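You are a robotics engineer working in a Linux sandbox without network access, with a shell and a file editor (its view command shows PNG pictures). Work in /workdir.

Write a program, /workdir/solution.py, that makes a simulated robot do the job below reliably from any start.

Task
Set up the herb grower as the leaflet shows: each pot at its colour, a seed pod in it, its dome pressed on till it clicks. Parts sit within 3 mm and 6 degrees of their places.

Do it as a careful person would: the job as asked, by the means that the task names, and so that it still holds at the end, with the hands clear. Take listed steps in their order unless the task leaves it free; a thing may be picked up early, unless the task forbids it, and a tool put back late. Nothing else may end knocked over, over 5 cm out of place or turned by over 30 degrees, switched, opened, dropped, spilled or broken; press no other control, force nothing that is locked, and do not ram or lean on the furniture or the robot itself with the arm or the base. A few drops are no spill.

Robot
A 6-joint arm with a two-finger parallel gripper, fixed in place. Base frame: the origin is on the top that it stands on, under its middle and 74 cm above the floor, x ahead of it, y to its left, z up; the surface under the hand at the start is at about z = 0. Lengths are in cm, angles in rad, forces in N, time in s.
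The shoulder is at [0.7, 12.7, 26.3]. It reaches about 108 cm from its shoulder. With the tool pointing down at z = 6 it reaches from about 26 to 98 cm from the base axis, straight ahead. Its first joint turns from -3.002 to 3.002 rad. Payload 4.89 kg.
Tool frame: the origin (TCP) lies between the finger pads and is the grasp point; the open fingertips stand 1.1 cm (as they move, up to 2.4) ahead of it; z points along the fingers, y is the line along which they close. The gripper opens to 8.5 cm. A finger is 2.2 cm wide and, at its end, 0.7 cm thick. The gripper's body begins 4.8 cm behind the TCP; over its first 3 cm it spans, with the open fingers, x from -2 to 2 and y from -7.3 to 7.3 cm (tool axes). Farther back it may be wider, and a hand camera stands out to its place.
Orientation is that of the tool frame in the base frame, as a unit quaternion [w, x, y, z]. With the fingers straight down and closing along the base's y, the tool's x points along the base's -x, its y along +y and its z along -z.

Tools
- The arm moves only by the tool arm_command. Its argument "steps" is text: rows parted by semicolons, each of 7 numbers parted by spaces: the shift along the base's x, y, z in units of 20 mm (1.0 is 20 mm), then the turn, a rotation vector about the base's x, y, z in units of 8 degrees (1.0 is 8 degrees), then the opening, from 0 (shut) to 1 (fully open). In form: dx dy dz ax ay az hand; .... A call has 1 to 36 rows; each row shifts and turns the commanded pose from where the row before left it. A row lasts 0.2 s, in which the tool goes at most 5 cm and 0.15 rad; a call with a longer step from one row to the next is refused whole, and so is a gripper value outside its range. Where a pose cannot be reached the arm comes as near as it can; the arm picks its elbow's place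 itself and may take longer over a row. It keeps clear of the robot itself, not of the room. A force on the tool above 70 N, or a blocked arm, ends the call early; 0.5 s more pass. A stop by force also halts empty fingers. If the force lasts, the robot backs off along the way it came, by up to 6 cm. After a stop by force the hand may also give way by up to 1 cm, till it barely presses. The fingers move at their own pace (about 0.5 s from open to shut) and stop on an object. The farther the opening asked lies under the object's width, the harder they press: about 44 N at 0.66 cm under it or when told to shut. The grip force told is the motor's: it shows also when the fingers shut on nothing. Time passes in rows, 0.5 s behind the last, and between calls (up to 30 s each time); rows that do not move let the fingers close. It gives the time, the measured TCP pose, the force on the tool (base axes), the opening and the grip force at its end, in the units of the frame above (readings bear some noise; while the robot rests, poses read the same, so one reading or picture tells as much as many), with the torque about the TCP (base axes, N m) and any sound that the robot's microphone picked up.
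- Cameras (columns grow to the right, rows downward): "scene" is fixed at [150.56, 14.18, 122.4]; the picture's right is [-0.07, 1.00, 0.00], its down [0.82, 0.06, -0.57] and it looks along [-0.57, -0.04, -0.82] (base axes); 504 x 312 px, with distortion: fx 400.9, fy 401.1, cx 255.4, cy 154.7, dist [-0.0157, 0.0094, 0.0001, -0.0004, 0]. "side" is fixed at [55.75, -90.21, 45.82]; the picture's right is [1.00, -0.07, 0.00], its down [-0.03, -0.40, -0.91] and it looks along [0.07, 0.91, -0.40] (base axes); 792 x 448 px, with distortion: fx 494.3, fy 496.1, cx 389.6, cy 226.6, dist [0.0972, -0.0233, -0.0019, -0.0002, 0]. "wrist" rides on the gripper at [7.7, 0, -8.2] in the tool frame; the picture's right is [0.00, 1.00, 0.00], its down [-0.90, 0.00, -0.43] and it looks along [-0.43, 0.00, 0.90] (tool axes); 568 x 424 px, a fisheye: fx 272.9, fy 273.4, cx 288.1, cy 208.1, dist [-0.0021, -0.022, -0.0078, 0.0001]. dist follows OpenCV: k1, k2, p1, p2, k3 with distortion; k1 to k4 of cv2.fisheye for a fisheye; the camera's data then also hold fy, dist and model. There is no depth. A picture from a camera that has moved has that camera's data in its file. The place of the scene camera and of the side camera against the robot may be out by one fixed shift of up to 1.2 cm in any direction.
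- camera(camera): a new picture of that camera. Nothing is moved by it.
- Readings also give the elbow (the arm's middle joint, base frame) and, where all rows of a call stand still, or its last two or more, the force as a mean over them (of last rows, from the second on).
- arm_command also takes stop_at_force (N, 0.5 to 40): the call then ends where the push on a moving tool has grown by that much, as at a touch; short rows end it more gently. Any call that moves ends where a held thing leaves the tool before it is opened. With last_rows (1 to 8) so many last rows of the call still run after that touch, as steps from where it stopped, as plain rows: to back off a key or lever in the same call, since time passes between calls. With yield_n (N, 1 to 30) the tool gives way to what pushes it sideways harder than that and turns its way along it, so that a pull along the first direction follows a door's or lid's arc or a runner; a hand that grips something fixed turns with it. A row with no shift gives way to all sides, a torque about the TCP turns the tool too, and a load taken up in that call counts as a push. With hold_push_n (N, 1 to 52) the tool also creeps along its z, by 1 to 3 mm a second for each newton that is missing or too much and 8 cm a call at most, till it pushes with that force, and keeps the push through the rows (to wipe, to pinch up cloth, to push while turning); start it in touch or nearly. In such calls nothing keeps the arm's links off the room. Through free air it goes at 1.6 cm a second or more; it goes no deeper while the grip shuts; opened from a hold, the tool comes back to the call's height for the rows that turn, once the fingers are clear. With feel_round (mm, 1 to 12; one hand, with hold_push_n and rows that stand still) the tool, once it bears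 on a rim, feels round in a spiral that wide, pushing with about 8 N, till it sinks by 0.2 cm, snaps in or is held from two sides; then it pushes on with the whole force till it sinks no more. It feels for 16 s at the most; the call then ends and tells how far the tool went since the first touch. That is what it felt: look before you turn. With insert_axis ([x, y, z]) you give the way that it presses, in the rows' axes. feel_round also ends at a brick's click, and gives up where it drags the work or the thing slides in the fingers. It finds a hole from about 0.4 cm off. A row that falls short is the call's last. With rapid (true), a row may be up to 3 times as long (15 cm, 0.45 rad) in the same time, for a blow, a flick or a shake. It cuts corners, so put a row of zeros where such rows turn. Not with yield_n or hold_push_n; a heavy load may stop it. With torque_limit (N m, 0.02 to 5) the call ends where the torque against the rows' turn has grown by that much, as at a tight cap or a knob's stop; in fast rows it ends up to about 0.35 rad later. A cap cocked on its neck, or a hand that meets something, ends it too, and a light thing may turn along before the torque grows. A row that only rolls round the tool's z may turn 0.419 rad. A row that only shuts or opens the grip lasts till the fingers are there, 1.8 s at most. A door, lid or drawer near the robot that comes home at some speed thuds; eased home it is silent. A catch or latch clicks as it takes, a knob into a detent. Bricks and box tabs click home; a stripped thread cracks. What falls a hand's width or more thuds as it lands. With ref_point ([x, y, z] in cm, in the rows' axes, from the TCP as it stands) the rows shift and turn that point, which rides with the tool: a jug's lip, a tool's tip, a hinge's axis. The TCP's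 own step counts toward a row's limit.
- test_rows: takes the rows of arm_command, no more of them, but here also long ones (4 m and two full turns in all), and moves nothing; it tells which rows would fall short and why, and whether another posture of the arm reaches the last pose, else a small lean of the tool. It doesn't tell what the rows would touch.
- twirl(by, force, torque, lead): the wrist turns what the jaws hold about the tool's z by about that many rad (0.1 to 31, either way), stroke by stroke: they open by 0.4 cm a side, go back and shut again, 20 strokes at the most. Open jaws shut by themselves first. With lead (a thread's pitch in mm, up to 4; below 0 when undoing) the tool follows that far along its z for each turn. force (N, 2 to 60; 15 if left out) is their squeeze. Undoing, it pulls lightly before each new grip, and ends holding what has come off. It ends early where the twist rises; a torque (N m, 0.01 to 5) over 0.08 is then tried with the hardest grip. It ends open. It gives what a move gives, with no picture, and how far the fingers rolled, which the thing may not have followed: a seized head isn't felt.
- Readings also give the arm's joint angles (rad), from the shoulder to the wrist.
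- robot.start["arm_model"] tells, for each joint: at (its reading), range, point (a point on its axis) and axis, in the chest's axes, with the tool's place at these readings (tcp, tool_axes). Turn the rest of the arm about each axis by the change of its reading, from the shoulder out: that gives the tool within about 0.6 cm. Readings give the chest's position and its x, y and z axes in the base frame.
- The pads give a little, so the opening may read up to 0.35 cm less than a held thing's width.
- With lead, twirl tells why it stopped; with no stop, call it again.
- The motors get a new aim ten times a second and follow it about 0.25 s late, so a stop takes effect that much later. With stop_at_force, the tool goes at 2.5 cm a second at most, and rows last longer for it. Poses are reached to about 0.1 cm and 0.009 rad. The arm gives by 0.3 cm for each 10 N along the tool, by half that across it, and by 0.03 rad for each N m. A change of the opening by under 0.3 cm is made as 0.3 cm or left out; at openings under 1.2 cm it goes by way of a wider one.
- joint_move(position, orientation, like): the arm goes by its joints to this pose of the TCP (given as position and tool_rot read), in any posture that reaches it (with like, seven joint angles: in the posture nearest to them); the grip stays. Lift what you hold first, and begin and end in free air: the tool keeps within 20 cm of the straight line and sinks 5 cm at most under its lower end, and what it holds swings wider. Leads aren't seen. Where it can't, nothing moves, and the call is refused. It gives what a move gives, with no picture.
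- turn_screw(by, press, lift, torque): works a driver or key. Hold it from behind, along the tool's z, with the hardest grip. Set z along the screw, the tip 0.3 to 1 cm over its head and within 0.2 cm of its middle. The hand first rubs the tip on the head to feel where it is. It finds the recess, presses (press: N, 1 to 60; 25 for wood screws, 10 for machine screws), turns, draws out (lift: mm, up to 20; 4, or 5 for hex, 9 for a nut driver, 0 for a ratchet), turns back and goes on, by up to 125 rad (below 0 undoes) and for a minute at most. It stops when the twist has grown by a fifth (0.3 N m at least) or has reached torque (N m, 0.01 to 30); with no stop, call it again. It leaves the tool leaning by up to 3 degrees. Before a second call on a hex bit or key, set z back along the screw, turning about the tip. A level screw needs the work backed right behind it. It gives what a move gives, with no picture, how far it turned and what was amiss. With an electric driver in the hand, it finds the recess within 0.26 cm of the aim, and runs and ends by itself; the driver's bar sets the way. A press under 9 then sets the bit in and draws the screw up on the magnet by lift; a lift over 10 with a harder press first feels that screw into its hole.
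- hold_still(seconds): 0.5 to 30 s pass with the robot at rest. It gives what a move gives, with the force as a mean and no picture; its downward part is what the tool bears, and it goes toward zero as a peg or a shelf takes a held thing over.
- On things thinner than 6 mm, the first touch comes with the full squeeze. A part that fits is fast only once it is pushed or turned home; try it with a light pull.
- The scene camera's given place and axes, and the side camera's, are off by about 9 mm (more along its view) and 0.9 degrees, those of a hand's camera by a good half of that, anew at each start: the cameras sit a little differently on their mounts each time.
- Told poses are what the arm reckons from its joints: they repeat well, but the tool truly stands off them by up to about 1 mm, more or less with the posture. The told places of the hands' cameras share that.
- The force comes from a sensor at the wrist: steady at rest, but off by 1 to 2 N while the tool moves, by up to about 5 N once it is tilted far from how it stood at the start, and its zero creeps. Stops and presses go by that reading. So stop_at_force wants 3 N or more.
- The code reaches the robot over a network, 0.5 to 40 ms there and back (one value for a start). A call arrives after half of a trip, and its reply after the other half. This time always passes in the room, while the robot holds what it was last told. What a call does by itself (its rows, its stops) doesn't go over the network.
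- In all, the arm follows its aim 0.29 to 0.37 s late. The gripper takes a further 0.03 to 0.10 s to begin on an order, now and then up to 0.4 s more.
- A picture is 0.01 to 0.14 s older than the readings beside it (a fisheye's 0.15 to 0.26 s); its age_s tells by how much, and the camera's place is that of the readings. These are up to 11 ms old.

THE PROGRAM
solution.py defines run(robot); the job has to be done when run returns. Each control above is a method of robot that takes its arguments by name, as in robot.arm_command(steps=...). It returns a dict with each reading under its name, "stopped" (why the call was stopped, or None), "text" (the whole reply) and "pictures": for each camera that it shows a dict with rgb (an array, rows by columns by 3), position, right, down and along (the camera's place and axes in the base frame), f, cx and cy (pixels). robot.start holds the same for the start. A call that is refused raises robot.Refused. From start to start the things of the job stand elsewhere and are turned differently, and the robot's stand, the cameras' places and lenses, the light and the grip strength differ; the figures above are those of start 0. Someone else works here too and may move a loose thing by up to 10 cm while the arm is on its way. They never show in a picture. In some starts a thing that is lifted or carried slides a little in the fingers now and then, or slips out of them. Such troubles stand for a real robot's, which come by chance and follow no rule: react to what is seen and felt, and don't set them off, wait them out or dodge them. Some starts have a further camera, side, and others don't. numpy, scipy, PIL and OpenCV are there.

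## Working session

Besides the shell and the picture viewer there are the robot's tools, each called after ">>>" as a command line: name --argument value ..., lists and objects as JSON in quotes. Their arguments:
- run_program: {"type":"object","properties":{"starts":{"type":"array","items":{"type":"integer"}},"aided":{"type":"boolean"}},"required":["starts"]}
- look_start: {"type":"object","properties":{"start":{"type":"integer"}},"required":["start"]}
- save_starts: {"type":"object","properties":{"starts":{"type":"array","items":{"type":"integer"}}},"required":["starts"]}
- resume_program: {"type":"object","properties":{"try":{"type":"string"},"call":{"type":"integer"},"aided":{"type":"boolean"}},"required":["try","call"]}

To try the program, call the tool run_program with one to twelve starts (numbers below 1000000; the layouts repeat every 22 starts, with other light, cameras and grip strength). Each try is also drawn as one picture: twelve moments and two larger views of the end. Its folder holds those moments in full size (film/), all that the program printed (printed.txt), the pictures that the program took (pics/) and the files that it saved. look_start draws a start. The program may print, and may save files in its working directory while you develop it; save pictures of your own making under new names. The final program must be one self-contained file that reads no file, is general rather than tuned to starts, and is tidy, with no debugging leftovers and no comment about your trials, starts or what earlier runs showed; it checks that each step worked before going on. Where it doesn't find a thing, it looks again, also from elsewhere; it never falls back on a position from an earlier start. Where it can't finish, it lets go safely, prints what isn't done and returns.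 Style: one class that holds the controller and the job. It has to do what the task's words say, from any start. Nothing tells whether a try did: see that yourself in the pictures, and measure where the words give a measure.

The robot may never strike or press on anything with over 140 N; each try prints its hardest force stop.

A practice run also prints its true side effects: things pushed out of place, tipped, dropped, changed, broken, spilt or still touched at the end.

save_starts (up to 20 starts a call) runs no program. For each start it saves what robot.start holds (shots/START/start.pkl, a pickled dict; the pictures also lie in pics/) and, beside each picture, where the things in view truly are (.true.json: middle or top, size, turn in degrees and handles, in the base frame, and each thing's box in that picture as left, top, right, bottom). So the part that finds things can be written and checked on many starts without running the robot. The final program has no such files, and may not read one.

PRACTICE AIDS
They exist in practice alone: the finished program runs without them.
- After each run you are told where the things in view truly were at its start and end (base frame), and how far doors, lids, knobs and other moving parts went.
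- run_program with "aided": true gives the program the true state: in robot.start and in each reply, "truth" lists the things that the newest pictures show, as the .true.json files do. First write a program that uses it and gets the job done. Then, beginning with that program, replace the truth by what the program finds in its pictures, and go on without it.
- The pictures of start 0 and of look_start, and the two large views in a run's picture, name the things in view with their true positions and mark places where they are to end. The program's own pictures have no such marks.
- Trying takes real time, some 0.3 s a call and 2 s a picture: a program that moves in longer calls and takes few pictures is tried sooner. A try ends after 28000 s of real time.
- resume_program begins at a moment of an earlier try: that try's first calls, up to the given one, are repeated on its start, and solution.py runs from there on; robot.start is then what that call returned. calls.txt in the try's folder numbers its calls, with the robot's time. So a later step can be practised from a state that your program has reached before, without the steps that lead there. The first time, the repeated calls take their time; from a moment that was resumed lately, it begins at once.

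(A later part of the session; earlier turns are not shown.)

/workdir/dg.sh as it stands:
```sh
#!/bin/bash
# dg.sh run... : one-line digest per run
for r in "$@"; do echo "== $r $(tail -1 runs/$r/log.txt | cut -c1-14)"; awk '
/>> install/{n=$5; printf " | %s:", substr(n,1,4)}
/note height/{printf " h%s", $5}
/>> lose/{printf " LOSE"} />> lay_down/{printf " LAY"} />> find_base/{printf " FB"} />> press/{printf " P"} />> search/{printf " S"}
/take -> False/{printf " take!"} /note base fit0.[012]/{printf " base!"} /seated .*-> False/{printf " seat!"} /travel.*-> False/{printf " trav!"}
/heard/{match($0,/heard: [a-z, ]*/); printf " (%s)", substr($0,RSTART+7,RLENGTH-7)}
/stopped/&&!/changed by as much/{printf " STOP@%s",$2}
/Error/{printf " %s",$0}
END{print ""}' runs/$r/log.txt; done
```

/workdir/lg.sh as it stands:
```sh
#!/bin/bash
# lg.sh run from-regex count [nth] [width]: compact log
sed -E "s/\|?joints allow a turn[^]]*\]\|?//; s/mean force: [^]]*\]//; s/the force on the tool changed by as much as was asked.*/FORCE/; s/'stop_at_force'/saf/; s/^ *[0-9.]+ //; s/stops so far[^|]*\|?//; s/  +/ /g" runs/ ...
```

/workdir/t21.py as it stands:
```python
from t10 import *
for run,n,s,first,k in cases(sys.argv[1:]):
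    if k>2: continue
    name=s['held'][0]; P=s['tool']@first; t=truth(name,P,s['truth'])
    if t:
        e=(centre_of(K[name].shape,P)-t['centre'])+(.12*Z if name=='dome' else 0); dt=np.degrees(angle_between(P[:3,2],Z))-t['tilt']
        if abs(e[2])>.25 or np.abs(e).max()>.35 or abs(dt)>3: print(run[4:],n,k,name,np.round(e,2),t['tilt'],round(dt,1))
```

>>> run_program --starts '[308,316,317,311,313,314,319,320,321,323,324,326]' --aided true

```text
start 308: the program ran to its end; ended at 849 s after 483 calls; force stops 0; side effects: none; picture: runs/018_start308/film.png
truly, at the start (base frame, cm): herb grower base middle [56.3, 8.7, 3.5], turned 45.0 degrees; bamboo deck middle [86.7, 20.2, 2.0], turned 138.0 degrees; water gauge middle [90.1, 43.9, 5.4], turned -132.0 degrees; green net pot middle [48.1, -15.6, 3.4], turned -135.0 degrees; peat seed pod middle [44.1, -20.0, 3.5], turned -52.0 degrees; purple net pot middle [67.8, -22.2, 2.1], turned 133.0 degrees; peat seed pod middle [56.2, -34.9, 3.5], turned 124.0 degrees; yellow net pot middle [42.6, -6.6, 3.4], turned 10.0 degrees; peat seed pod middle [20.4, -5.6, 2.7], turned 6.0 degrees; red net pot middle [53.7, -21.2, 3.4], turned -135.0 degrees; peat seed pod middle [51.6, -29.1, 3.5], turned 86.0 degrees; lamp post middle [103.7, 31.4, 2.4], turned 48.0 degrees; grow lamp middle [94.5, 28.8, 3.4], turned -42.0 degrees; seedling dome middle [38.9, -26.3, 2.5], turned -47.0 degrees; seedling dome middle [45.3, -40.9, 2.5], turned -175.0 degrees; seedling dome middle [31.5, -20.4, 2.5], turned 50.0 degrees
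truly, at the end (base frame, cm): herb grower base middle [56.3, 8.7, 3.5], turned 45.0 degrees; bamboo deck middle [57.3, 7.6, 6.6], turned 45.0 degrees; water gauge middle [66.4, 15.7, 6.6], turned -163.0 degrees; green net pot middle [49.4, 0.7, 6.0], turned -150.0 degrees; peat seed pod middle [58.0, 9.3, 6.5], turned -13.0 degrees; purple net pot middle [53.7, 4.9, 6.0], turned 46.0 degrees; peat seed pod middle [49.3, 0.7, 6.5], turned 148.0 degrees; yellow net pot middle [57.9, 9.3, 6.0], turned -20.0 degrees; peat seed pod middle [61.9, 13.5, 6.5], turned 40.0 degrees; red net pot middle [62.0, 13.5, 6.0], turned -105.0 degrees; peat seed pod middle [53.7, 4.8, 6.5], turned 115.0 degrees; lamp post middle [53.2, 11.7, 13.5], turned 45.0 degrees; grow lamp middle [55.5, 9.4, 22.2], turned 45.0 degrees; seedling dome middle [53.7, 4.9, 9.0], turned 41.0 degrees; seedling dome middle [57.9, 9.3, 9.0], turned -176.0 degrees; seedling dome middle [62.0, 13.5, 9.0], turned 81.0 degrees

start 316: the program ran to its end; ended at 875 s after 520 calls; force stops 0; side effects: none; picture: runs/018_start316/film.png
truly, at the start (base frame, cm): herb grower base middle [49.7, 2.5, 3.5], turned -51.0 degrees; bamboo deck middle [83.3, 13.4, 2.0], turned 140.0 degrees; water gauge middle [85.6, 37.1, 5.4], turned -130.0 degrees; green net pot middle [42.6, -20.3, 3.4], turned 76.0 degrees; peat seed pod middle [38.5, -25.1, 3.5], turned -135.0 degrees; purple net pot middle [59.3, -28.1, 3.4], turned -25.0 degrees; peat seed pod middle [52.3, -39.2, 3.5], turned -111.0 degrees; yellow net pot middle [38.9, -13.4, 3.4], turned -135.0 degrees; peat seed pod middle [20.2, -14.1, 2.7], turned -58.0 degrees; red net pot middle [51.7, -22.7, 3.4], turned 22.0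 degrees; peat seed pod middle [47.7, -29.8, 3.5], turned -46.0 degrees; lamp post middle [99.8, 25.2, 2.4], turned 50.0 degrees; grow lamp middle [90.7, 22.2, 3.4], turned -40.0 degrees; seedling dome middle [32.5, -31.1, 2.5], turned -135.0 degrees; seedling dome middle [44.6, -43.7, 2.5], turned -78.0 degrees; seedling dome middle [26.8, -22.4, 2.5], turned -145.0 degrees
truly, at the end (base frame, cm): herb grower base middle [49.7, 2.5, 3.5], turned -51.0 degrees; bamboo deck middle [48.6, 1.6, 6.6], turned -50.0 degrees; water gauge middle [55.8, -8.4, 6.6], turned -166.0 degrees; green net pot middle [42.5, 10.2, 6.0], turned 70.0 degrees; peat seed pod middle [42.6, 10.2, 6.5], turned -84.0 degrees; purple net pot middle [46.4, 5.6, 6.0], turned -32.0 degrees; peat seed pod middle [46.4, 5.7, 6.5], turned -50.0 degrees; yellow net pot middle [50.2, 0.9, 6.0], turned -171.0 degrees; peat seed pod middle [54.1, -3.8, 6.5], turned -43.0 degrees; red net pot middle [54.0, -3.6, 6.0], turned 61.0 degrees; peat seed pod middle [50.1, 0.8, 6.5], turned -6.0 degrees; lamp post middle [53.1, 5.3, 13.5], turned 39.0 degrees; grow lamp middle [50.6, 3.2, 22.2], turned -51.0 degrees; seedling dome middle [46.4, 5.6, 9.0], turned -111.0 degrees; seedling dome middle [50.2, 0.9, 9.0], turned 21.0 degrees; seedling dome middle [54.0, -3.6, 9.0], turned -121.0 degrees

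start 317: the program ran to its end; ended at 1531 s after 1039 calls; force stops 0; side effects: none; picture: runs/018_start317/film.png
truly, at the start (base frame, cm): herb grower base middle [51.7, 12.3, 3.5], turned -122.0 degrees; bamboo deck middle [88.0, 17.5, 2.0], turned 138.0 degrees; water gauge middle [91.3, 41.1, 5.4], turned -132.0 degrees; green net pot middle [48.1, -15.6, 3.4], turned -135.0 degrees; peat seed pod middle [41.5, -23.3, 3.5], turned 153.0 degrees; purple net pot middle [61.7, -27.2, 3.4], turned 171.0 degrees; peat seed pod middle [53.4, -32.9, 3.5], turned -135.0 degrees; yellow net pot middle [38.9, -13.4, 3.4], turned 170.0 degrees; peat seed pod middle [25.6, -1.0, 2.7], turned -175.0 degrees; red net pot middle [53.7, -21.2, 3.4], turned -135.0 degrees; peat seed pod middle [47.7, -27.2, 3.5], turned -135.0 degrees; lamp post middle [105.0, 28.7, 2.4], turned 48.0 degrees; grow lamp middle [95.8, 26.0, 3.4], turned -42.0 degrees; seedling dome middle [36.1, -27.6, 2.5], turned -135.0 degrees; seedling dome middle [32.4, -37.3, 1.7], turned 55.0 degrees; seedling dome middle [31.9, -18.6, 2.5], turned -15.0 degrees
truly, at the end (base frame, cm): herb grower base middle [51.7, 12.3, 3.5], turned -122.0 degrees; bamboo deck middle [50.3, 13.2, 6.6], turned -122.0 degrees; water gauge middle [43.2, 3.3, 6.6], turned 139.0 degrees; green net pot middle [56.7, 21.7, 6.0], turned -92.0 degrees; peat seed pod middle [50.2, 11.5, 6.5], turned -147.0 degrees; purple net pot middle [53.5, 16.6, 6.0], turned 178.0 degrees; peat seed pod middle [56.6, 21.7, 6.5], turned -77.0 degrees; yellow net pot middle [50.2, 11.6, 6.0], turned -148.0 degrees; peat seed pod middle [46.9, 6.7, 6.5], turned 166.0 degrees; red net pot middle [47.0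, 6.6, 6.0], turned -92.0 degrees; peat seed pod middle [53.5, 16.6, 6.5], turned -93.0 degrees; lamp post middle [105.0, 28.7, 2.4], turned 48.0 degrees; grow lamp middle [95.8, 26.0, 3.4], turned -42.0 degrees; seedling dome middle [50.2, 11.6, 9.0], turned -122.0 degrees; seedling dome middle [53.5, 16.6, 9.0], turned 157.0 degrees; seedling dome middle [49.8, 3.0, 8.7], turned 10.0 degrees
 "solution.py", line 1565, in _inst
    return _install(self, name, support, place)
  File "solution.py", line 1537, in outer
    r = inner(self, *a, **k)
  File "solution.py", line 1449, in install
    if self.held or self.fetch(step):
                    ~~~~~~~~~~^^^^^^
  File "solution.py", line 1418, in fetch
    raise RuntimeError(f"no {step.name} was found")
RuntimeError: no dome was found

start 311: the program ran to its end; ended at 816 s after 502 calls; force stops 0; side effects: none; picture: runs/018_start311/film.png
truly, at the start (base frame, cm): herb grower base middle [49.7, 2.2, 3.5], turned 148.0 degrees; bamboo deck middle [80.4, 12.8, 2.0], turned 141.0 degrees; water gauge middle [82.3, 36.6, 5.4], turned -129.0 degrees; green net pot middle [41.0, -22.6, 3.4], turned -135.0 degrees; peat seed pod middle [33.9, -25.7, 3.5], turned 77.0 degrees; purple net pot middle [52.9, -37.9, 3.4], turned -140.0 degrees; peat seed pod middle [46.3, -39.9, 3.5], turned -135.0 degrees; yellow net pot middle [35.4, -17.0, 3.4], turned -135.0 degrees; peat seed pod middle [24.4, -21.7, 3.5], turned -22.0 degrees; red net pot middle [47.1, -31.4, 3.4], turned -174.0 degrees; peat seed pod middle [40.7, -34.3, 3.5], turned -135.0 degrees; lamp post middle [96.7, 24.9, 2.4], turned 51.0 degrees; grow lamp middle [87.6, 21.8, 3.4], turned -39.0 degrees; seedling dome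 middle [29.0, -34.6, 2.5], turned -135.0 degrees; seedling dome middle [43.1, -45.8, 2.5], turned -78.0 degrees; seedling dome middle [23.3, -29.0, 2.5], turned -135.0 degrees
truly, at the end (base frame, cm): herb grower base middle [49.7, 2.2, 3.5], turned 148.0 degrees; bamboo deck middle [50.5, 3.5, 6.6], turned 148.0 degrees; water gauge middle [40.6, 10.6, 6.6], turned -140.0 degrees; green net pot middle [59.0, -2.7, 6.0], turned -92.0 degrees; peat seed pod middle [59.1, -2.6, 6.5], turned 133.0 degrees; purple net pot middle [54.0, 0.4, 6.0], turned -108.0 degrees; peat seed pod middle [54.0, 0.4, 6.5], turned -94.0 degrees; yellow net pot middle [48.8, 3.7, 6.0], turned -68.0 degrees; peat seed pod middle [43.8, 6.8, 6.5], turned 28.0 degrees; red net pot middle [43.7, 6.8, 6.0], turned -160.0 degrees; peat seed pod middle [48.7, 3.7, 6.5], turned -77.0 degrees; lamp post middle [47.4, -1.6, 13.5], turned 148.0 degrees; grow lamp middle [49.1, 1.2, 22.2], turned 148.0 degrees; seedling dome middle [54.0, 0.4, 9.0], turned -123.0 degrees; seedling dome middle [48.8, 3.7, 9.0], turned 41.0 degrees; seedling dome middle [43.7, 6.8, 9.0], turned -25.0 degrees

start 313: the program ran to its end; ended at 819 s after 471 calls; force stops 0; side effects: none; picture: runs/018_start313/film.png
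truly, at the start (base frame, cm): herb grower base middle [53.3, 4.8, 3.5], turned 41.0 degrees; bamboo deck middle [84.5, 13.6, 2.0], turned 150.0 degrees; water gauge middle [82.6, 37.4, 5.4], turned -120.0 degrees; green net pot middle [44.6, -19.1, 3.4], turned -135.0 degrees; peat seed pod middle [35.4, -24.5, 3.5], turned -37.0 degrees; purple net pot middle [56.5, -18.3, 2.6], turned 139.0 degrees; peat seed pod middle [51.9, -33.1, 3.5], turned -134.0 degrees; yellow net pot middle [40.1, -10.4, 3.4], turned 156.0 degrees; peat seed pod middle [24.9, -9.9, 2.7], turned -159.0 degrees; red net pot middle [50.2, -24.7, 3.4], turned -135.0 degrees; peat seed pod middle [44.2, -30.8, 3.5], turned -135.0 degrees; lamp post middle [98.6, 28.2, 2.4], turned 60.0 degrees; grow lamp middle [90.2, 23.6, 3.4], turned -30.0 degrees; seedling dome middle [31.3, -32.3, 2.5], turned 69.0 degrees; seedling dome middle [49.9, -44.8, 2.2], turned 62.0 degrees; seedling dome middle [26.0, -26.2, 2.5], turned -64.0 degrees
truly, at the end (base frame, cm): herb grower base middle [53.3, 4.8, 3.5], turned 41.0 degrees; bamboo deck middle [54.3, 3.7, 6.6], turned 41.0 degrees; water gauge middle [64.0, 11.1, 6.6], turned -139.0 degrees; green net pot middle [46.0, -2.5, 6.0], turned -109.0 degrees; peat seed pod middle [55.0, 5.4, 6.5], turned 14.0 degrees; purple net pot middle [50.5, 1.3, 6.0], turned 155.0 degrees; peat seed pod middle [46.0, -2.5, 6.5], turned -107.0 degrees; yellow net pot middle [54.9, 5.3, 6.0], turned 153.0 degrees; peat seed pod middle [59.7, 9.1, 6.5], turned -140.0 degrees; red net pot middle [59.5, 9.2, 6.0], turned -94.0 degrees; peat seed pod middle [50.6, 1.3, 6.5], turned -97.0 degrees; lamp post middle [50.4, 8.1, 13.5], turned 41.0 degrees; grow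 lamp middle [52.6, 5.6, 22.2], turned 41.0 degrees; seedling dome middle [54.9, 5.3, 9.0], turned 82.0 degrees; seedling dome middle [46.0, -2.5, 9.0], turned 89.0 degrees; seedling dome middle [59.5, 9.2, 9.0], turned -53.0 degrees

start 314: the program ran to its end; ended at 801 s after 480 calls; force stops 0; side effects: none; picture: runs/018_start314/film.png
truly, at the start (base frame, cm): herb grower base middle [58.0, 8.3, 3.5], turned 43.0 degrees; bamboo deck middle [81.9, 19.7, 2.0], turned 133.0 degrees; water gauge middle [87.1, 43.0, 5.4], turned -137.0 degrees; green net pot middle [48.1, -15.5, 3.4], turned -135.0 degrees; peat seed pod middle [42.1, -21.6, 3.5], turned -135.0 degrees; purple net pot middle [62.2, -15.2, 2.6], turned 114.0 degrees; peat seed pod middle [56.5, -39.3, 2.7], turned -44.0 degrees; yellow net pot middle [42.0, -10.9, 3.4], turned -34.0 degrees; peat seed pod middle [36.4, -15.9, 3.5], turned -135.0 degrees; red net pot middle [55.9, -22.5, 3.4], turned 134.0 degrees; peat seed pod middle [44.1, -27.3, 3.5], turned 145.0 degrees; lamp post middle [99.7, 29.5, 2.4], turned 43.0 degrees; grow lamp middle [90.3, 27.6, 3.4], turned -47.0 degrees; seedling dome middle [36.1, -27.6, 2.5], turned -135.0 degrees; seedling dome middle [48.9, -36.2, 2.5], turned 59.0 degrees; seedling dome middle [31.3, -19.2, 2.5], turned -42.0 degrees
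truly, at the end (base frame, cm): herb grower base middle [58.0, 8.3, 3.5], turned 43.0 degrees; bamboo deck middle [59.0, 7.3, 6.6], turned 43.0 degrees; water gauge middle [68.5, 15.0, 6.6], turned -168.0 degrees; green net pot middle [50.8, 0.7, 6.0], turned -122.0 degrees; peat seed pod middle [50.7, 0.6, 6.5], turned -89.0 degrees; purple net pot middle [55.2, 4.8, 6.0], turned 111.0 degrees; peat seed pod middle [55.1, 4.8, 6.5], turned -3.0 degrees; yellow net pot middle [59.6, 8.9, 6.0], turned -5.0 degrees; peat seed pod middle [64.0, 13.0, 6.5], turned -92.0 degrees; red net pot middle [64.1, 13.1, 6.0], turned 162.0 degrees; peat seed pod middle [59.7, 8.9, 6.5], turned -159.0 degrees; lamp post middle [55.0, 11.6, 13.5], turned 43.0 degrees; grow lamp middle [57.3, 9.2, 22.2], turned 43.0 degrees; seedling dome middle [59.6, 8.9, 9.0], turned -2.0 degrees; seedling dome middle [55.2, 4.8, 9.0], turned 43.0 degrees; seedling dome middle [64.1, 13.1, 9.0], turned -2.0 degrees

start 319: the program ran to its end; ended at 809 s after 477 calls; force stops 0; side effects: none; picture: runs/018_start319/film.png
truly, at the start (base frame, cm): herb grower base middle [48.8, 2.1, 3.5], turned 45.0 degrees; bamboo deck middle [82.6, 10.0, 2.0], turned 140.0 degrees; water gauge middle [85.0, 33.7, 5.4], turned -130.0 degrees; green net pot middle [39.6, -22.2, 3.4], turned -132.0 degrees; peat seed pod middle [34.0, -28.6, 3.5], turned -132.0 degrees; purple net pot middle [56.0, -34.1, 3.4], turned 35.0 degrees; peat seed pod middle [48.7, -38.8, 3.5], turned 15.0 degrees; yellow net pot middle [37.0, -14.7, 3.4], turned 59.0 degrees; peat seed pod middle [25.8, -21.4, 3.5], turned -112.0 degrees; red net pot middle [45.6, -27.6, 3.4], turned -132.0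 degrees; peat seed pod middle [42.3, -35.1, 3.5], turned 96.0 degrees; lamp post middle [99.2, 21.8, 2.4], turned 50.0 degrees; grow lamp middle [90.1, 18.8, 3.4], turned -40.0 degrees; seedling dome middle [28.3, -34.9, 2.5], turned -132.0 degrees; seedling dome middle [34.0, -57.4, 1.7], turned -133.0 degrees; seedling dome middle [22.3, -29.6, 2.5], turned -132.0 degrees
truly, at the end (base frame, cm): herb grower base middle [48.8, 2.1, 3.5], turned 45.0 degrees; bamboo deck middle [49.8, 1.0, 6.6], turned 45.0 degrees; water gauge middle [59.0, 9.1, 6.6], turned -131.0 degrees; green net pot middle [41.8, -5.9, 6.0], turned -119.0 degrees; peat seed pod middle [41.7, -5.9, 6.5], turned -82.0 degrees; purple net pot middle [46.0, -1.7, 6.0], turned 46.0 degrees; peat seed pod middle [46.1, -1.5, 6.5], turned 64.0 degrees; yellow net pot middle [50.4, 2.6, 6.0], turned 58.0 degrees; peat seed pod middle [54.5, 6.9, 6.5], turned -52.0 degrees; red net pot middle [54.6, 6.9, 6.0], turned -104.0 degrees; peat seed pod middle [50.4, 2.5, 6.5], turned 145.0 degrees; lamp post middle [45.7, 5.2, 13.5], turned 45.0 degrees; grow lamp middle [48.0, 2.9, 22.2], turned 45.0 degrees; seedling dome middle [50.4, 2.6, 9.0], turned -134.0 degrees; seedling dome middle [41.8, -5.9, 9.0], turned -150.0 degrees; seedling dome middle [54.6, 6.9, 9.0], turned 17.0 degrees

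start 320: the program ran to its end; ended at 813 s after 489 calls; force stops 0; side effects: none; picture: runs/018_start320/film.png
truly, at the start (base frame, cm): herb grower base middle [49.0, -0.1, 3.5], turned 42.0 degrees; bamboo deck middle [79.6, 11.4, 2.0], turned 133.0 degrees; water gauge middle [84.8, 34.7, 5.4], turned -137.0 degrees; green net pot middle [40.3, -23.8, 3.4], turned 27.0 degrees; peat seed pod middle [36.3, -30.8, 3.5], turned 87.0 degrees; purple net pot middle [62.4, -23.5, 2.6], turned 95.0 degrees; peat seed pod middle [46.3, -39.9, 3.5], turned -135.0 degrees; yellow net pot middle [35.4, -17.0, 3.4], turned -135.0 degrees; peat seed pod middle [27.0, -21.5, 3.5], turned -175.0 degrees; red net pot middle [49.1, -31.2, 3.4], turned -41.0 degrees; peat seed pod middle [40.7, -34.3, 3.5], turned -135.0 degrees; lamp post middle [97.4, 21.2, 2.4], turned 43.0 degrees; grow lamp middle [88.0, 19.3, 3.4], turned -47.0 degrees; seedling dome middle [29.0, -34.6, 2.5], turned -135.0 degrees; seedling dome middle [45.5, -50.3, 2.1], turned 85.0 degrees; seedling dome middle [23.3, -29.0, 2.5], turned -135.0 degrees
truly, at the end (base frame, cm): herb grower base middle [49.0, -0.1, 3.5], turned 42.0 degrees; bamboo deck middle [50.0, -1.2, 6.6], turned 42.0 degrees; water gauge middle [59.6, 6.4, 6.6], turned -139.0 degrees; green net pot middle [41.7, -7.6, 6.0], turned 55.0 degrees; peat seed pod middle [50.6, 0.3, 6.5], turned 150.0 degrees; purple net pot middle [46.1, -3.6, 6.0], turned 136.0 degrees; peat seed pod middle [41.8, -7.7, 6.5], turned -109.0 degrees; yellow net pot middle [50.6, 0.4, 6.0], turned -123.0 degrees; peat seed pod middle [55.1, 4.4, 6.5], turned -123.0 degrees; red net pot middle [55.1, 4.4, 6.0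], turned 2.0 degrees; peat seed pod middle [46.1, -3.7, 6.5], turned -93.0 degrees; lamp post middle [46.0, 3.2, 13.5], turned 42.0 degrees; grow lamp middle [48.2, 0.7, 22.2], turned 42.0 degrees; seedling dome middle [50.6, 0.4, 9.0], turned -139.0 degrees; seedling dome middle [41.7, -7.6, 9.0], turned 97.0 degrees; seedling dome middle [55.1, 4.4, 9.0], turned -123.0 degrees

start 321: the program ran to its end; ended at 951 s after 571 calls; force stops 0; side effects: none; picture: runs/018_start321/film.png
truly, at the start (base frame, cm): herb grower base middle [48.7, 0.9, 3.5], turned 45.0 degrees; bamboo deck middle [80.7, 16.1, 2.0], turned 119.0 degrees; water gauge middle [91.5, 37.4, 5.4], turned -151.0 degrees; green net pot middle [41.0, -22.6, 3.4], turned -135.0 degrees; peat seed pod middle [35.0, -28.6, 3.5], turned -135.0 degrees; purple net pot middle [54.9, -23.5, 2.6], turned -53.0 degrees; peat seed pod middle [48.4, -46.9, 2.7], turned -29.0 degrees; yellow net pot middle [35.4, -17.0, 3.4], turned -135.0 degrees; peat seed pod middle [24.8, -16.4, 1.4], turned -131.0 degrees; red net pot middle [47.9, -34.7, 3.4], turned -123.0 degrees; peat seed pod middle [38.5, -33.5, 3.5], turned 90.0 degrees; lamp post middle [100.4, 21.1, 2.4], turned 29.0 degrees; grow lamp middle [90.8, 21.6, 3.4], turned -61.0 degrees; seedling dome middle [29.0, -34.6, 2.5], turned -135.0 degrees; seedling dome middle [31.6, -50.0, 1.7], turned 149.0 degrees; seedling dome middle [23.9, -28.3, 2.5], turned -56.0 degrees
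truly, at the end (base frame, cm): herb grower base middle [48.7, 0.9, 3.5], turned 45.0 degrees; bamboo deck middle [49.8, -0.2, 6.6], turned 45.0 degrees; water gauge middle [59.0, 7.9, 6.6], turned 179.0 degrees; green net pot middle [41.9, -7.1, 6.0], turned -89.0 degrees; peat seed pod middle [41.8, -7.2, 6.5], turned -89.0 degrees; purple net pot middle [46.1, -2.8, 6.0], turned -40.0 degrees; peat seed pod middle [50.4, 1.2, 6.5], turned -63.0 degrees; yellow net pot middle [50.4, 1.4, 6.0], turned -120.0 degrees; peat seed pod middle [54.7, 5.7, 6.5], turned -56.0 degrees; red net pot middle [54.6, 5.6, 6.0], turned 57.0 degrees; peat seed pod middle [46.0, -2.8, 6.5], turned 136.0 degrees; lamp post middle [104.0, 23.1, 0.8], turned -151.0 degrees; grow lamp middle [90.8, 21.6, 3.4], turned -61.0 degrees; seedling dome middle [50.4, 1.4, 9.0], turned -172.0 degrees; seedling dome middle [46.1, -2.8, 9.0], turned -165.0 degrees; seedling dome middle [54.6, 5.6, 9.0], turned 18.0 degrees
", line 1475, in work
    post = self.install("post", self.base, (*SOCKET, 7 - SOCKET_DEPTH))
  File "solution.py", line 1565, in _inst
    return _install(self, name, support, place)
  File "solution.py", line 1537, in outer
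    r = inner(self, *a, **k)
  File "solution.py", line 1461, in install
    raise RuntimeError(f"the {name} could not be fitted")
RuntimeError: the post could not be fitted

start 323: the program ran to its end; ended at 874 s after 526 calls; force stops 0; side effects: none; picture: runs/018_start323/film.png
truly, at the start (base frame, cm): herb grower base middle [54.1, 4.8, 3.5], turned 41.0 degrees; bamboo deck middle [82.4, 14.2, 2.0], turned 131.0 degrees; water gauge middle [88.5, 37.3, 5.4], turned -139.0 degrees; green net pot middle [44.5, -19.1, 3.4], turned -135.0 degrees; peat seed pod middle [35.4, -25.0, 3.5], turned -58.0 degrees; purple net pot middle [53.9, -17.0, 2.6], turned -27.0 degrees; peat seed pod middle [59.0, -38.8, 2.7], turned -94.0 degrees; yellow net pot middle [38.9, -13.4, 3.4], turned -135.0 degrees; peat seed pod middle [32.9, -19.4, 3.5], turned -135.0 degrees; red net pot middle [50.2, -24.7, 3.4], turned -135.0 degrees; peat seed pod middle [42.9, -33.9, 3.5], turned 11.0 degrees; lamp post middle [100.5, 23.3, 2.4], turned 41.0 degrees; grow lamp middle [91.1, 21.7, 3.4], turned -49.0 degrees; seedling dome middle [32.5, -31.1, 2.5], turned -135.0 degrees; seedling dome middle [42.9, -45.7, 2.5], turned 75.0 degrees; seedling dome middle [26.9, -25.5, 2.5], turned -135.0 degrees
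truly, at the end (base frame, cm): herb grower base middle [54.1, 4.8, 3.5], turned 41.0 degrees; bamboo deck middle [55.1, 3.6, 6.6], turned 41.0 degrees; water gauge middle [64.8, 11.0, 6.6], turned -158.0 degrees; green net pot middle [46.7, -2.6, 6.0], turned -124.0 degrees; peat seed pod middle [55.6, 5.2, 6.5], turned 10.0 degrees; purple net pot middle [51.1, 1.3, 6.0], turned 0.0 degrees; peat seed pod middle [51.1, 1.3, 6.5], turned -53.0 degrees; yellow net pot middle [55.7, 5.2, 6.0], turned -95.0 degrees; peat seed pod middle [60.2, 9.0, 6.5], turned -78.0 degrees; red net pot middle [60.2, 9.1, 6.0], turned -93.0 degrees; peat seed pod middle [46.7, -2.7, 6.5], turned 58.0 degrees; lamp post middle [51.1, 8.0, 13.5], turned 41.0 degrees; grow lamp middle [53.3, 5.6, 22.2], turned 41.0 degrees; seedling dome middle [51.1, 1.3, 9.0], turned -64.0 degrees; seedling dome middle [46.7, -2.6, 9.0], turned 101.0 degrees; seedling dome middle [60.2, 9.1, 9.0], turned -109.0 degrees

start 324: the program ran to its end; ended at 831 s after 496 calls; force stops 0; side effects: none; picture: runs/018_start324/film.png
truly, at the start (base frame, cm): herb grower base middle [48.9, 3.2, 3.5], turned -30.0 degrees; bamboo deck middle [74.6, 11.2, 2.0], turned 129.0 degrees; water gauge middle [81.4, 34.1, 5.4], turned -141.0 degrees; green net pot middle [40.4, -21.7, 3.4], turned -134.0 degrees; peat seed pod middle [34.2, -30.0, 3.5], turned -95.0 degrees; purple net pot middle [53.2, -29.6, 3.4], turned -144.0 degrees; peat seed pod middle [48.9, -46.8, 2.7], turned 159.0 degrees; yellow net pot middle [35.5, -12.1, 3.4], turned 7.0 degrees; peat seed pod middle [25.9, -19.9, 3.5], turned 27.0 degrees; red net pot middle [47.1, -25.8, 3.4], turned 135.0 degrees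; peat seed pod middle [41.0, -37.0, 3.5], turned 145.0 degrees; lamp post middle [93.1, 19.7, 2.4], turned 39.0 degrees; grow lamp middle [83.6, 18.4, 3.4], turned -51.0 degrees; seedling dome middle [28.7, -34.0, 2.5], turned -134.0 degrees; seedling dome middle [39.2, -49.5, 2.5], turned -179.0 degrees; seedling dome middle [22.9, -28.5, 2.5], turned -134.0 degrees
truly, at the end (base frame, cm): herb grower base middle [48.9, 3.2, 3.5], turned -30.0 degrees; bamboo deck middle [48.2, 1.8, 6.6], turned -30.0 degrees; water gauge middle [58.3, -5.0, 6.6], turned -155.0 degrees; green net pot middle [39.5, 7.8, 6.0], turned -104.0 degrees; peat seed pod middle [44.7, 4.7, 6.5], turned -53.0 degrees; purple net pot middle [44.6, 4.8, 6.0], turned -121.0 degrees; peat seed pod middle [50.0, 1.8, 6.5], turned -145.0 degrees; yellow net pot middle [49.9, 1.7, 6.0], turned 21.0 degrees; peat seed pod middle [55.2, -1.4, 6.5], turned 68.0 degrees; red net pot middle [55.1, -1.2, 6.0], turned 164.0 degrees; peat seed pod middle [39.3, 7.7, 6.5], turned -149.0 degrees; lamp post middle [51.1, 7.0, 13.5], turned 60.0 degrees; grow lamp middle [49.5, 4.1, 22.2], turned -30.0 degrees; seedling dome middle [49.9, 1.7, 9.0], turned -135.0 degrees; seedling dome middle [39.5, 7.8, 9.0], turned -76.0 degrees; seedling dome middle [55.1, -1.2, 9.0], turned -14.0 degrees

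start 326: the program ran to its end; ended at 924 s after 604 calls; force stops 0; side effects: herb post on the floor; picture: runs/018_start326/film.png
truly, at the start (base frame, cm): herb grower base middle [55.3, 8.9, 3.5], turned 47.0 degrees; bamboo deck middle [86.0, 20.4, 2.0], turned 122.0 degrees; water gauge middle [95.5, 42.3, 5.4], turned -148.0 degrees; green net pot middle [48.1, -15.6, 3.4], turned -135.0 degrees; peat seed pod middle [42.1, -21.6, 3.5], turned -135.0 degrees; purple net pot middle [69.9, -13.0, 2.6], turned -16.0 degrees; peat seed pod middle [56.8, -38.5, 2.7], turned -169.0 degrees; yellow net pot middle [42.4, -9.9, 3.4], turned -135.0 degrees; peat seed pod middle [36.8, -13.9, 3.5], turned 8.0 degrees; red net pot middle [52.9, -22.5, 3.4], turned 141.0 degrees; peat seed pod middle [47.7, -27.2, 3.5], turned -135.0 degrees; lamp post middle [105.3, 26.6, 2.4], turned 32.0 degrees; grow lamp middle [95.8, 26.5, 3.4], turned -58.0 degrees; seedling dome middle [36.1, -27.6, 2.5], turned -135.0 degrees; seedling dome middle [50.0, -41.8, 2.5], turned -15.0 degrees; seedling dome middle [29.9, -18.9, 2.5], turned 135.0 degrees
truly, at the end (base frame, cm): herb grower base middle [55.3, 8.9, 3.5], turned 47.0 degrees; bamboo deck middle [56.4, 7.8, 6.6], turned 47.0 degrees; water gauge middle [65.3, 16.2, 6.6], turned -161.0 degrees; green net pot middle [48.7, 0.7, 6.0], turned -117.0 degrees; peat seed pod middle [48.7, 0.6, 6.5], turned -89.0 degrees; purple net pot middle [52.8, 5.1, 6.0], turned 1.0 degrees; peat seed pod middle [52.9, 5.0, 6.5], turned -117.0 degrees; yellow net pot middle [56.9, 9.4, 6.0], turned -148.0 degrees; peat seed pod middle [60.7, 13.8, 6.5], turned 62.0 degrees; red net pot middle [60.8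, 13.9, 6.0], turned 160.0 degrees; peat seed pod middle [56.8, 9.4, 6.5], turned -87.0 degrees; lamp post middle [139.6, 20.5, -73.2], turned -108.0 degrees; grow lamp middle [95.8, 26.5, 3.4], turned -58.0 degrees; seedling dome middle [52.8, 5.1, 9.0], turned -73.0 degrees; seedling dome middle [56.9, 9.4, 9.0], turned 32.0 degrees; seedling dome middle [60.8, 13.9, 9.0], turned -178.0 degrees
 "solution.py", line 1565, in _inst
    return _install(self, name, support, place)
  File "solution.py", line 1537, in outer
    r = inner(self, *a, **k)
  File "solution.py", line 1449, in install
    if self.held or self.fetch(step):
                    ~~~~~~~~~~^^^^^^
  File "solution.py", line 1418, in fetch
    raise RuntimeError(f"no {step.name} was found")
RuntimeError: no post was found
```

```bash
cd /workdir; ./dg.sh $(cd runs; ls -d 018_*) | sed -E 's/ h-?0\.[0-4][0-9]//g; s/pod: h1\.[123][0-9]/pod:/g; s/ P \(snap\)/ ok/g; s/ \| [a-z]+:( ok)?( \|)/\2/g' | cut -c1-700
```

```text
== 018_start308  848.8 c483   
 | gaug: | purp: | red: | pod: | pod: | dome: LOSE S take! ok | dome: ok | post: LAY LOSE S | lamp:
== 018_start311  816.0 c502   
 | gaug: | purp: | red: | pod: | pod: | dome: ok | dome: h1.01 ok | post: LAY LOSE S h3.68 h3.39 h3.65 h3.41 | lamp:
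== 018_start313  818.7 c471   
 | gaug: | purp: | red: | pod: | pod: | dome: ok | dome: ok | post: LAY LOSE S | lamp:
== 018_start314  801.3 c480   
 | gaug: | purp: | red: | pod: | pod: | dome: ok | dome: ok | post: LAY LOSE S h3.95 | lamp:
== 018_start316  874.5 c520   
 | gaug: | purp: | red: | pod: | pod: | dome: LOSE S take! ok | dome: ok | post: LAY LOSE S h3.44 h3.55 h3.45 h3.45 h3.43 h3.61 | lamp:
== 018_start317 
 | gaug: | purp: | red: | pod: | pod: | dome: ok | dome: (thud) STOP@c381 trav! LOSE S h1.76 h1.30 h1.25 h1.33 h1.30 h1.30 h1.29 h1.31 h1.28 h1.31 h1.31 h1.29 h1.31 h1.30 h1.27 h1.32 h1.32 FB h1.27 h1.31 h1.32 h1.28 h1.29 h1.31 h1.31 h1.29 h1.32 h1.28 h1.28 h1.31 h1.30 h1.32 h1.30 h1.29 h1.29 LAY LOSE S h1.60 h1.28 h1.29 h1.32 h1.30 h1.30 h1.31 h1.29 h1.28 h1.31 h1.30 h1.29 h1.31 h1.30 h1.30 h1.31 h1.28 FB P h-0.60 P take! LOSE S S     raise RuntimeError(f"no {step.name} was found") RuntimeError: no dome was found
== 018_start319  809.2 c477   
 | gaug: | purp: | red: | pod: | pod: | dome: ok | dome: ok | post: LAY LOSE S | lamp:
== 018_start320  813.0 c489   
 | deck: h0.81 | gree: | yell: | pod: | pod: | dome: ok | dome: h1.10 ok | post: LAY LOSE S | lamp:
== 018_start321 
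 | gaug: | purp: | red: (thud) STOP@c167 trav! LOSE S | pod: | pod: (thud) STOP@c260 trav! LOSE S h2.18 | pod: LAY LOSE S h2.29 | dome: h1.10 ok | dome: (thud) STOP@c418 trav! LOSE S ok | post: take! LOSE S LOSE S LOSE S LOSE S LOSE S LOSE S LOSE S LOSE S     raise RuntimeError(f"the {name} could not be fitted") RuntimeError: the post could not be fitted
== 018_start323  874.1 c526   
 | gaug: | purp: | red: | pod: | pod: | dome: ok | dome: ok | post: LAY LOSE S STOP@c422 take! LOSE S | lamp: h1.10 h1.05 seat!
== 018_start324  830.5 c496   
 | gaug: | purp: | red: | pod: | pod: | dome: STOP@c284 trav! LOSE S ok | dome: ok | post: LAY LOSE S h3.54 | lamp:
== 018_start326 
 | gaug: | purp: | red: | pod: | pod: | dome: ok | dome: ok | post: LAY (thud, thud) STOP@c407 trav! (thud) LOSE S S     raise RuntimeError(f"no {step.name} was found") RuntimeError: no post was found
```

```bash
cd /workdir && for r in 317 321 323 324 326; do echo == $r; grep -B4 "stopped" runs/018_start$r/log.txt | grep -B4 "stopped" | grep -B4 -E "stopped.*(left|held|leaves)" | sed -E "s/\|?joints allow a turn[^]]*\]\|?//; s/mean force: [^]]*\]//; s/  +/ /g" | grep -v "track\|take -> True" | cut -c1-210; done
```

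```text
== 317
 662.2 c379 . 2 [31.96 -18.70 4.13] F [-0.30 -1.20 2.60] gap 4.48 15.00 
 663.8 c380 . 4 [31.93 -18.65 7.10] F [-0.50 -1.40 0.60] gap 4.48 14.50 
 663.8 c380 >> insert dome
 666.3 c381 . 14 [40.07 -10.99 20.15] F [0.00 -1.50 0.30] gap 4.24 0.00 heard: thud|stopped in row 8: the held thing left the tool; the commanded pose is now the measured one
== 321
 286.2 c165 . 2 [47.94 -34.68 7.08] F [-1.00 0.90 0.10] gap 3.96 13.40 
 288.1 c166 . 6 [47.93 -34.72 11.10] F [-0.50 -0.40 -1.40] gap 3.96 13.80 
 288.1 c166 >> insert red pot
 290.5 c167 . 16 [54.49 -19.53 19.80] F [-0.80 -0.20 -1.10] gap 3.67 0.10 heard: thud|stopped in row 8: the held thing left the tool; the commanded pose is now the measured one
--
 444.3 c258 . 2 [48.50 -46.95 6.21] F [0.10 0.30 -0.40] gap 3.20 18.80 
 446.4 c259 . 7 [48.49 -46.94 11.53] F [0.20 0.60 -1.70] gap 3.20 19.10 
 446.4 c259 >> insert pod
 450.3 c260 . 19 [53.75 -7.37 20.28] F [-0.50 -0.30 -0.90] gap 2.92 0.10 heard: thud|stopped in row 16: the held thing left the tool; the commanded pose is now the measured one
--
 714.4 c416 . 2 [29.11 -34.61 3.86] F [-0.10 0.10 -0.40] gap 4.55 22.60 
 715.9 c417 . 4 [29.10 -34.58 6.82] F [-0.20 -0.30 -1.40] gap 4.55 22.50 
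 715.9 c417 >> insert dome
 718.5 c418 . 17 [43.11 -21.35 19.51] F [-0.50 -0.20 -0.50] gap 4.19 0.00 heard: thud|stopped in row 10: the held thing left the tool; the commanded pose is now the measured one
== 323
 702.3 c417 . 8 {'stop_at_force': 5} [72.31 -10.40 4.73] F [-0.80 -0.10 -1.60] gap 3.60 0.10 
 706.3 c420 . 11 {'stop_at_force': 5} [70.82 -11.85 2.46] F [-0.60 0.00 -1.20] gap 3.60 0.00 
 707.5 c421 . 2 [70.83 -11.83 2.51] F [-0.90 0.00 0.40] gap 1.60 32.40 
 709.3 c422 . 5 [70.82 -11.86 6.50] F [0.10 -0.10 -1.70] gap 0.81 0.10 stopped in row 5: the held thing left the tool; the commanded pose is now the measured one
== 324
 482.9 c282 . 2 [39.23 -49.51 3.88] F [0.40 0.80 0.30] gap 4.52 16.40 
 484.4 c283 . 4 [39.21 -49.52 6.82] F [0.50 0.60 -0.70] gap 4.52 15.90 
 484.4 c283 >> insert dome
 486.1 c284 . 22 [43.98 -41.55 17.38] F [0.00 0.60 -0.70] gap 4.14 0.00 stopped in row 6: the held thing left the tool; the commanded pose is now the measured one
== 326
 677.5 c405 . 2 [99.88 33.65 4.34] F [-0.60 0.20 1.10] gap 1.60 32.50 
 679.2 c406 . 5 [99.86 33.62 8.29] F [-0.50 0.40 -1.30] gap 1.60 31.90 
 679.2 c406 >> lay_down (R,R,R,R,..7)
 680.9 c407 . 21 [98.56 26.14 16.86] F [-0.40 0.30 -0.40] gap 0.81 0.10 heard: thud, thud|stopped in row 6: the held thing left the tool; the commanded pose is now the measured one
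```

View /workdir/runs/018_start326/film.png

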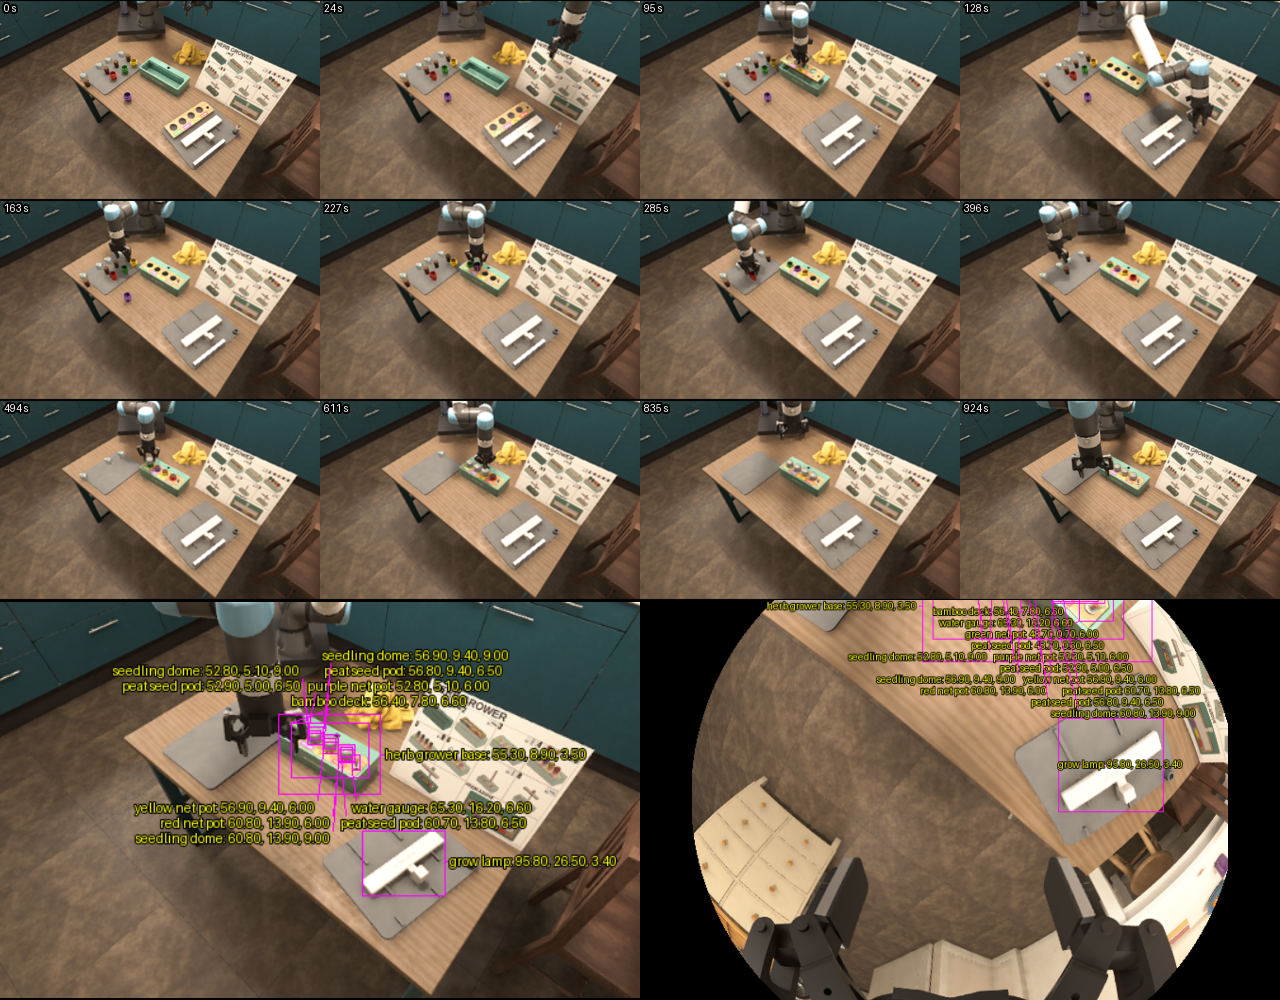

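```bash
cd /workdir && python3 t21.py $(cd runs; ls -d 018_*) 2>&1 | grep -v " 1 [a-z]" | head -40; echo; ./lg.sh 018_start323 '>> install lamp' 60 1 200 | grep -v " \. " | head -30
```

```text
start311 93 2 post [ 0.05 -0.    0.29] 1 -0.1
start314 52 2 pod [ 0.13  0.05 -0.29] 1 -0.6
start314 77 2 dome [0.1  0.09 0.51] 0 0.3
start314 82 2 dome [0.23 0.03 0.65] 0 0.4
start314 92 2 post [0.05 0.06 0.42] 1 -0.2
start317 89 2 dome [ 0.49  0.28 -0.31] 163 -162.7
start317 133 2 dome [0.12 0.09 0.38] 167 -166.8
start317 159 2 dome [-0.19 -0.07 -1.85] 179 -179.0
start321 47 2 red pot [-0.09 -0.03  0.28] 1 -0.7
start323 104 2 lamp [-0.07  0.13  0.29] 4 -3.6

c463 >> install lamp post<51.12 8.27 3.50 tilt0.2 yaw41.6> (-0.00,-3.10,17.00)
c463 >> take plan(lamp<91.14 21.68 1.72 tilt0.8 yaw-49.2> c-0.78 lean-12 <93.27 23.54 5.02 tilt167.2 yaw-139.1>)
c466 track lamp<91.14 21.77 1.60 tilt0.1 yaw-49.1> (pic101) -> True TRUE[91.1, 21.7, 3.4] y-49.0 t0 err[0.08 0.11 0.00]
c469 track lamp<91.13 21.76 1.62 tilt0.2 yaw-49.1> (pic101,pic102) -> True TRUE[91.1, 21.7, 3.4] y-49.0 t0 err[0.07 0.10 0.02]
c475 note held fit0.53<53.17 5.84 28.12 tilt0.3 yaw41.6> <53.18 5.87 28.50 tilt0.4 yaw41.5>
c475 track_held pic103 (0,0.40,0.80,1.30,..7) -> None TRUE[53.2, 5.8, 30.0] y42.0 t4 err[-0.07 0.07 -0.08] in_hand<3.59 0.04 2.98 tilt167.9 yaw-90.1>
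c475 note base fit0.56<54.13 4.70 0.00 tilt0.0 yaw41.7>
c475 note seat fit0.00<51.10 8.17 3.50 tilt0.2 yaw41.7>
c478 note held fit0.52<53.15 5.87 24.35 tilt0.1 yaw41.7> <53.15 5.87 24.31 tilt0.3 yaw41.6>
c478 track_held pic104 (0,0.40,0.80,1.30,..7) -> None TRUE[53.2, 5.8, 26.2] y42.0 t4 err[-0.09 0.11 -0.05] in_hand<3.58 0.03 2.94 tilt167.5 yaw-90.1>
c478 note base fit0.51<54.13 4.74 0.00 tilt0.0 yaw41.7>
c478 note seat fit0.00<51.10 8.21 3.50 tilt0.2 yaw41.7>
c483 note height 1.10 [0.00 0.00 0.00]
c486 note held fit0.53<53.22 5.86 24.16 tilt0.3 yaw41.7> <53.23 5.83 24.17 tilt0.5 yaw41.7>
c486 track_held pic105 (0,0.40,0.80,1.30,..7) -> None TRUE[53.3, 5.8, 26.0] y42.0 t4 err[-0.12 0.09 -0.04] in_hand<3.56 0.03 2.96 tilt167.9 yaw-90.1>
c486 note base fit0.48<54.13 4.75 0.00 tilt0.0 yaw41.8>
c486 note seat fit0.00<51.10 8.21 3.50 tilt0.2 yaw41.8>
c491 note height 1.05 [0.00 0.00 0.00]
c495 note seated fit0.54<53.39 5.57 21.67 tilt1.6 yaw41.6> <53.17 5.85 20.49 tilt0.2 yaw41.8>
c501 note seated fit0.65<53.40 5.62 21.65 tilt3.4 yaw41.5> <53.17 5.85 20.49 tilt0.2 yaw41.8>
c501 seated lamp<53.40 5.62 21.65 tilt3.4 yaw41.5> lamp -> False TRUE[53.4, 5.6, 23.4] y41.0 t5 err[0.03 -0.02 0.05]
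c501 >> take plan(lamp<53.40 5.62 21.65 tilt3.4 yaw41.5> c-0.97 lean0 <51.47 7.80 25.11 tilt176.6 yaw131.5>)
c504 track lamp<53.48 5.62 21.63 tilt3.5 yaw41.5> (pic109) -> True TRUE[53.4, 5.6, 23.4] y41.0 t5 err[0.11 -0.02 0.03]
c507 track lamp<53.49 5.61 21.62 tilt3.7 yaw41.5> (pic109,pic110) -> True TRUE[53.4, 5.6, 23.4] y41.0 t5 err[0.13 -0.04 0.02]
c513 note held fit0.66<53.15 5.89 28.51 tilt0.5 yaw41.7> <53.15 5.83 28.52 tilt0.3 yaw41.8>
c513 track_held pic111 (0,0.40,0.80,1.30,..7) -> None TRUE[53.0, 5.9, 30.3] y41.0 t2 err[0.11 0.01 0.01] in_hand<-3.04 0.04 3.26 tilt179.6 yaw90.1>
c513 note base fit0.66<54.17 4.77 0.00 tilt0.0 yaw41.5>
c513 note seat fit0.67<51.12 8.24 3.50 tilt0.2 yaw41.6>
c516 note held fit0.72<53.21 5.77 24.35 tilt0.2 yaw41.7> <53.18 5.76 24.35 tilt0.0 yaw41.7>
c516 track_held pic112 (0,0.40,0.80,1.30,..7) -> None TRUE[53.1, 5.8, 26.1] y41.0 t1 err[0.07 0.01 0.05] in_hand<-3.05 0.06 3.26 tilt179.5 yaw90.2>
```

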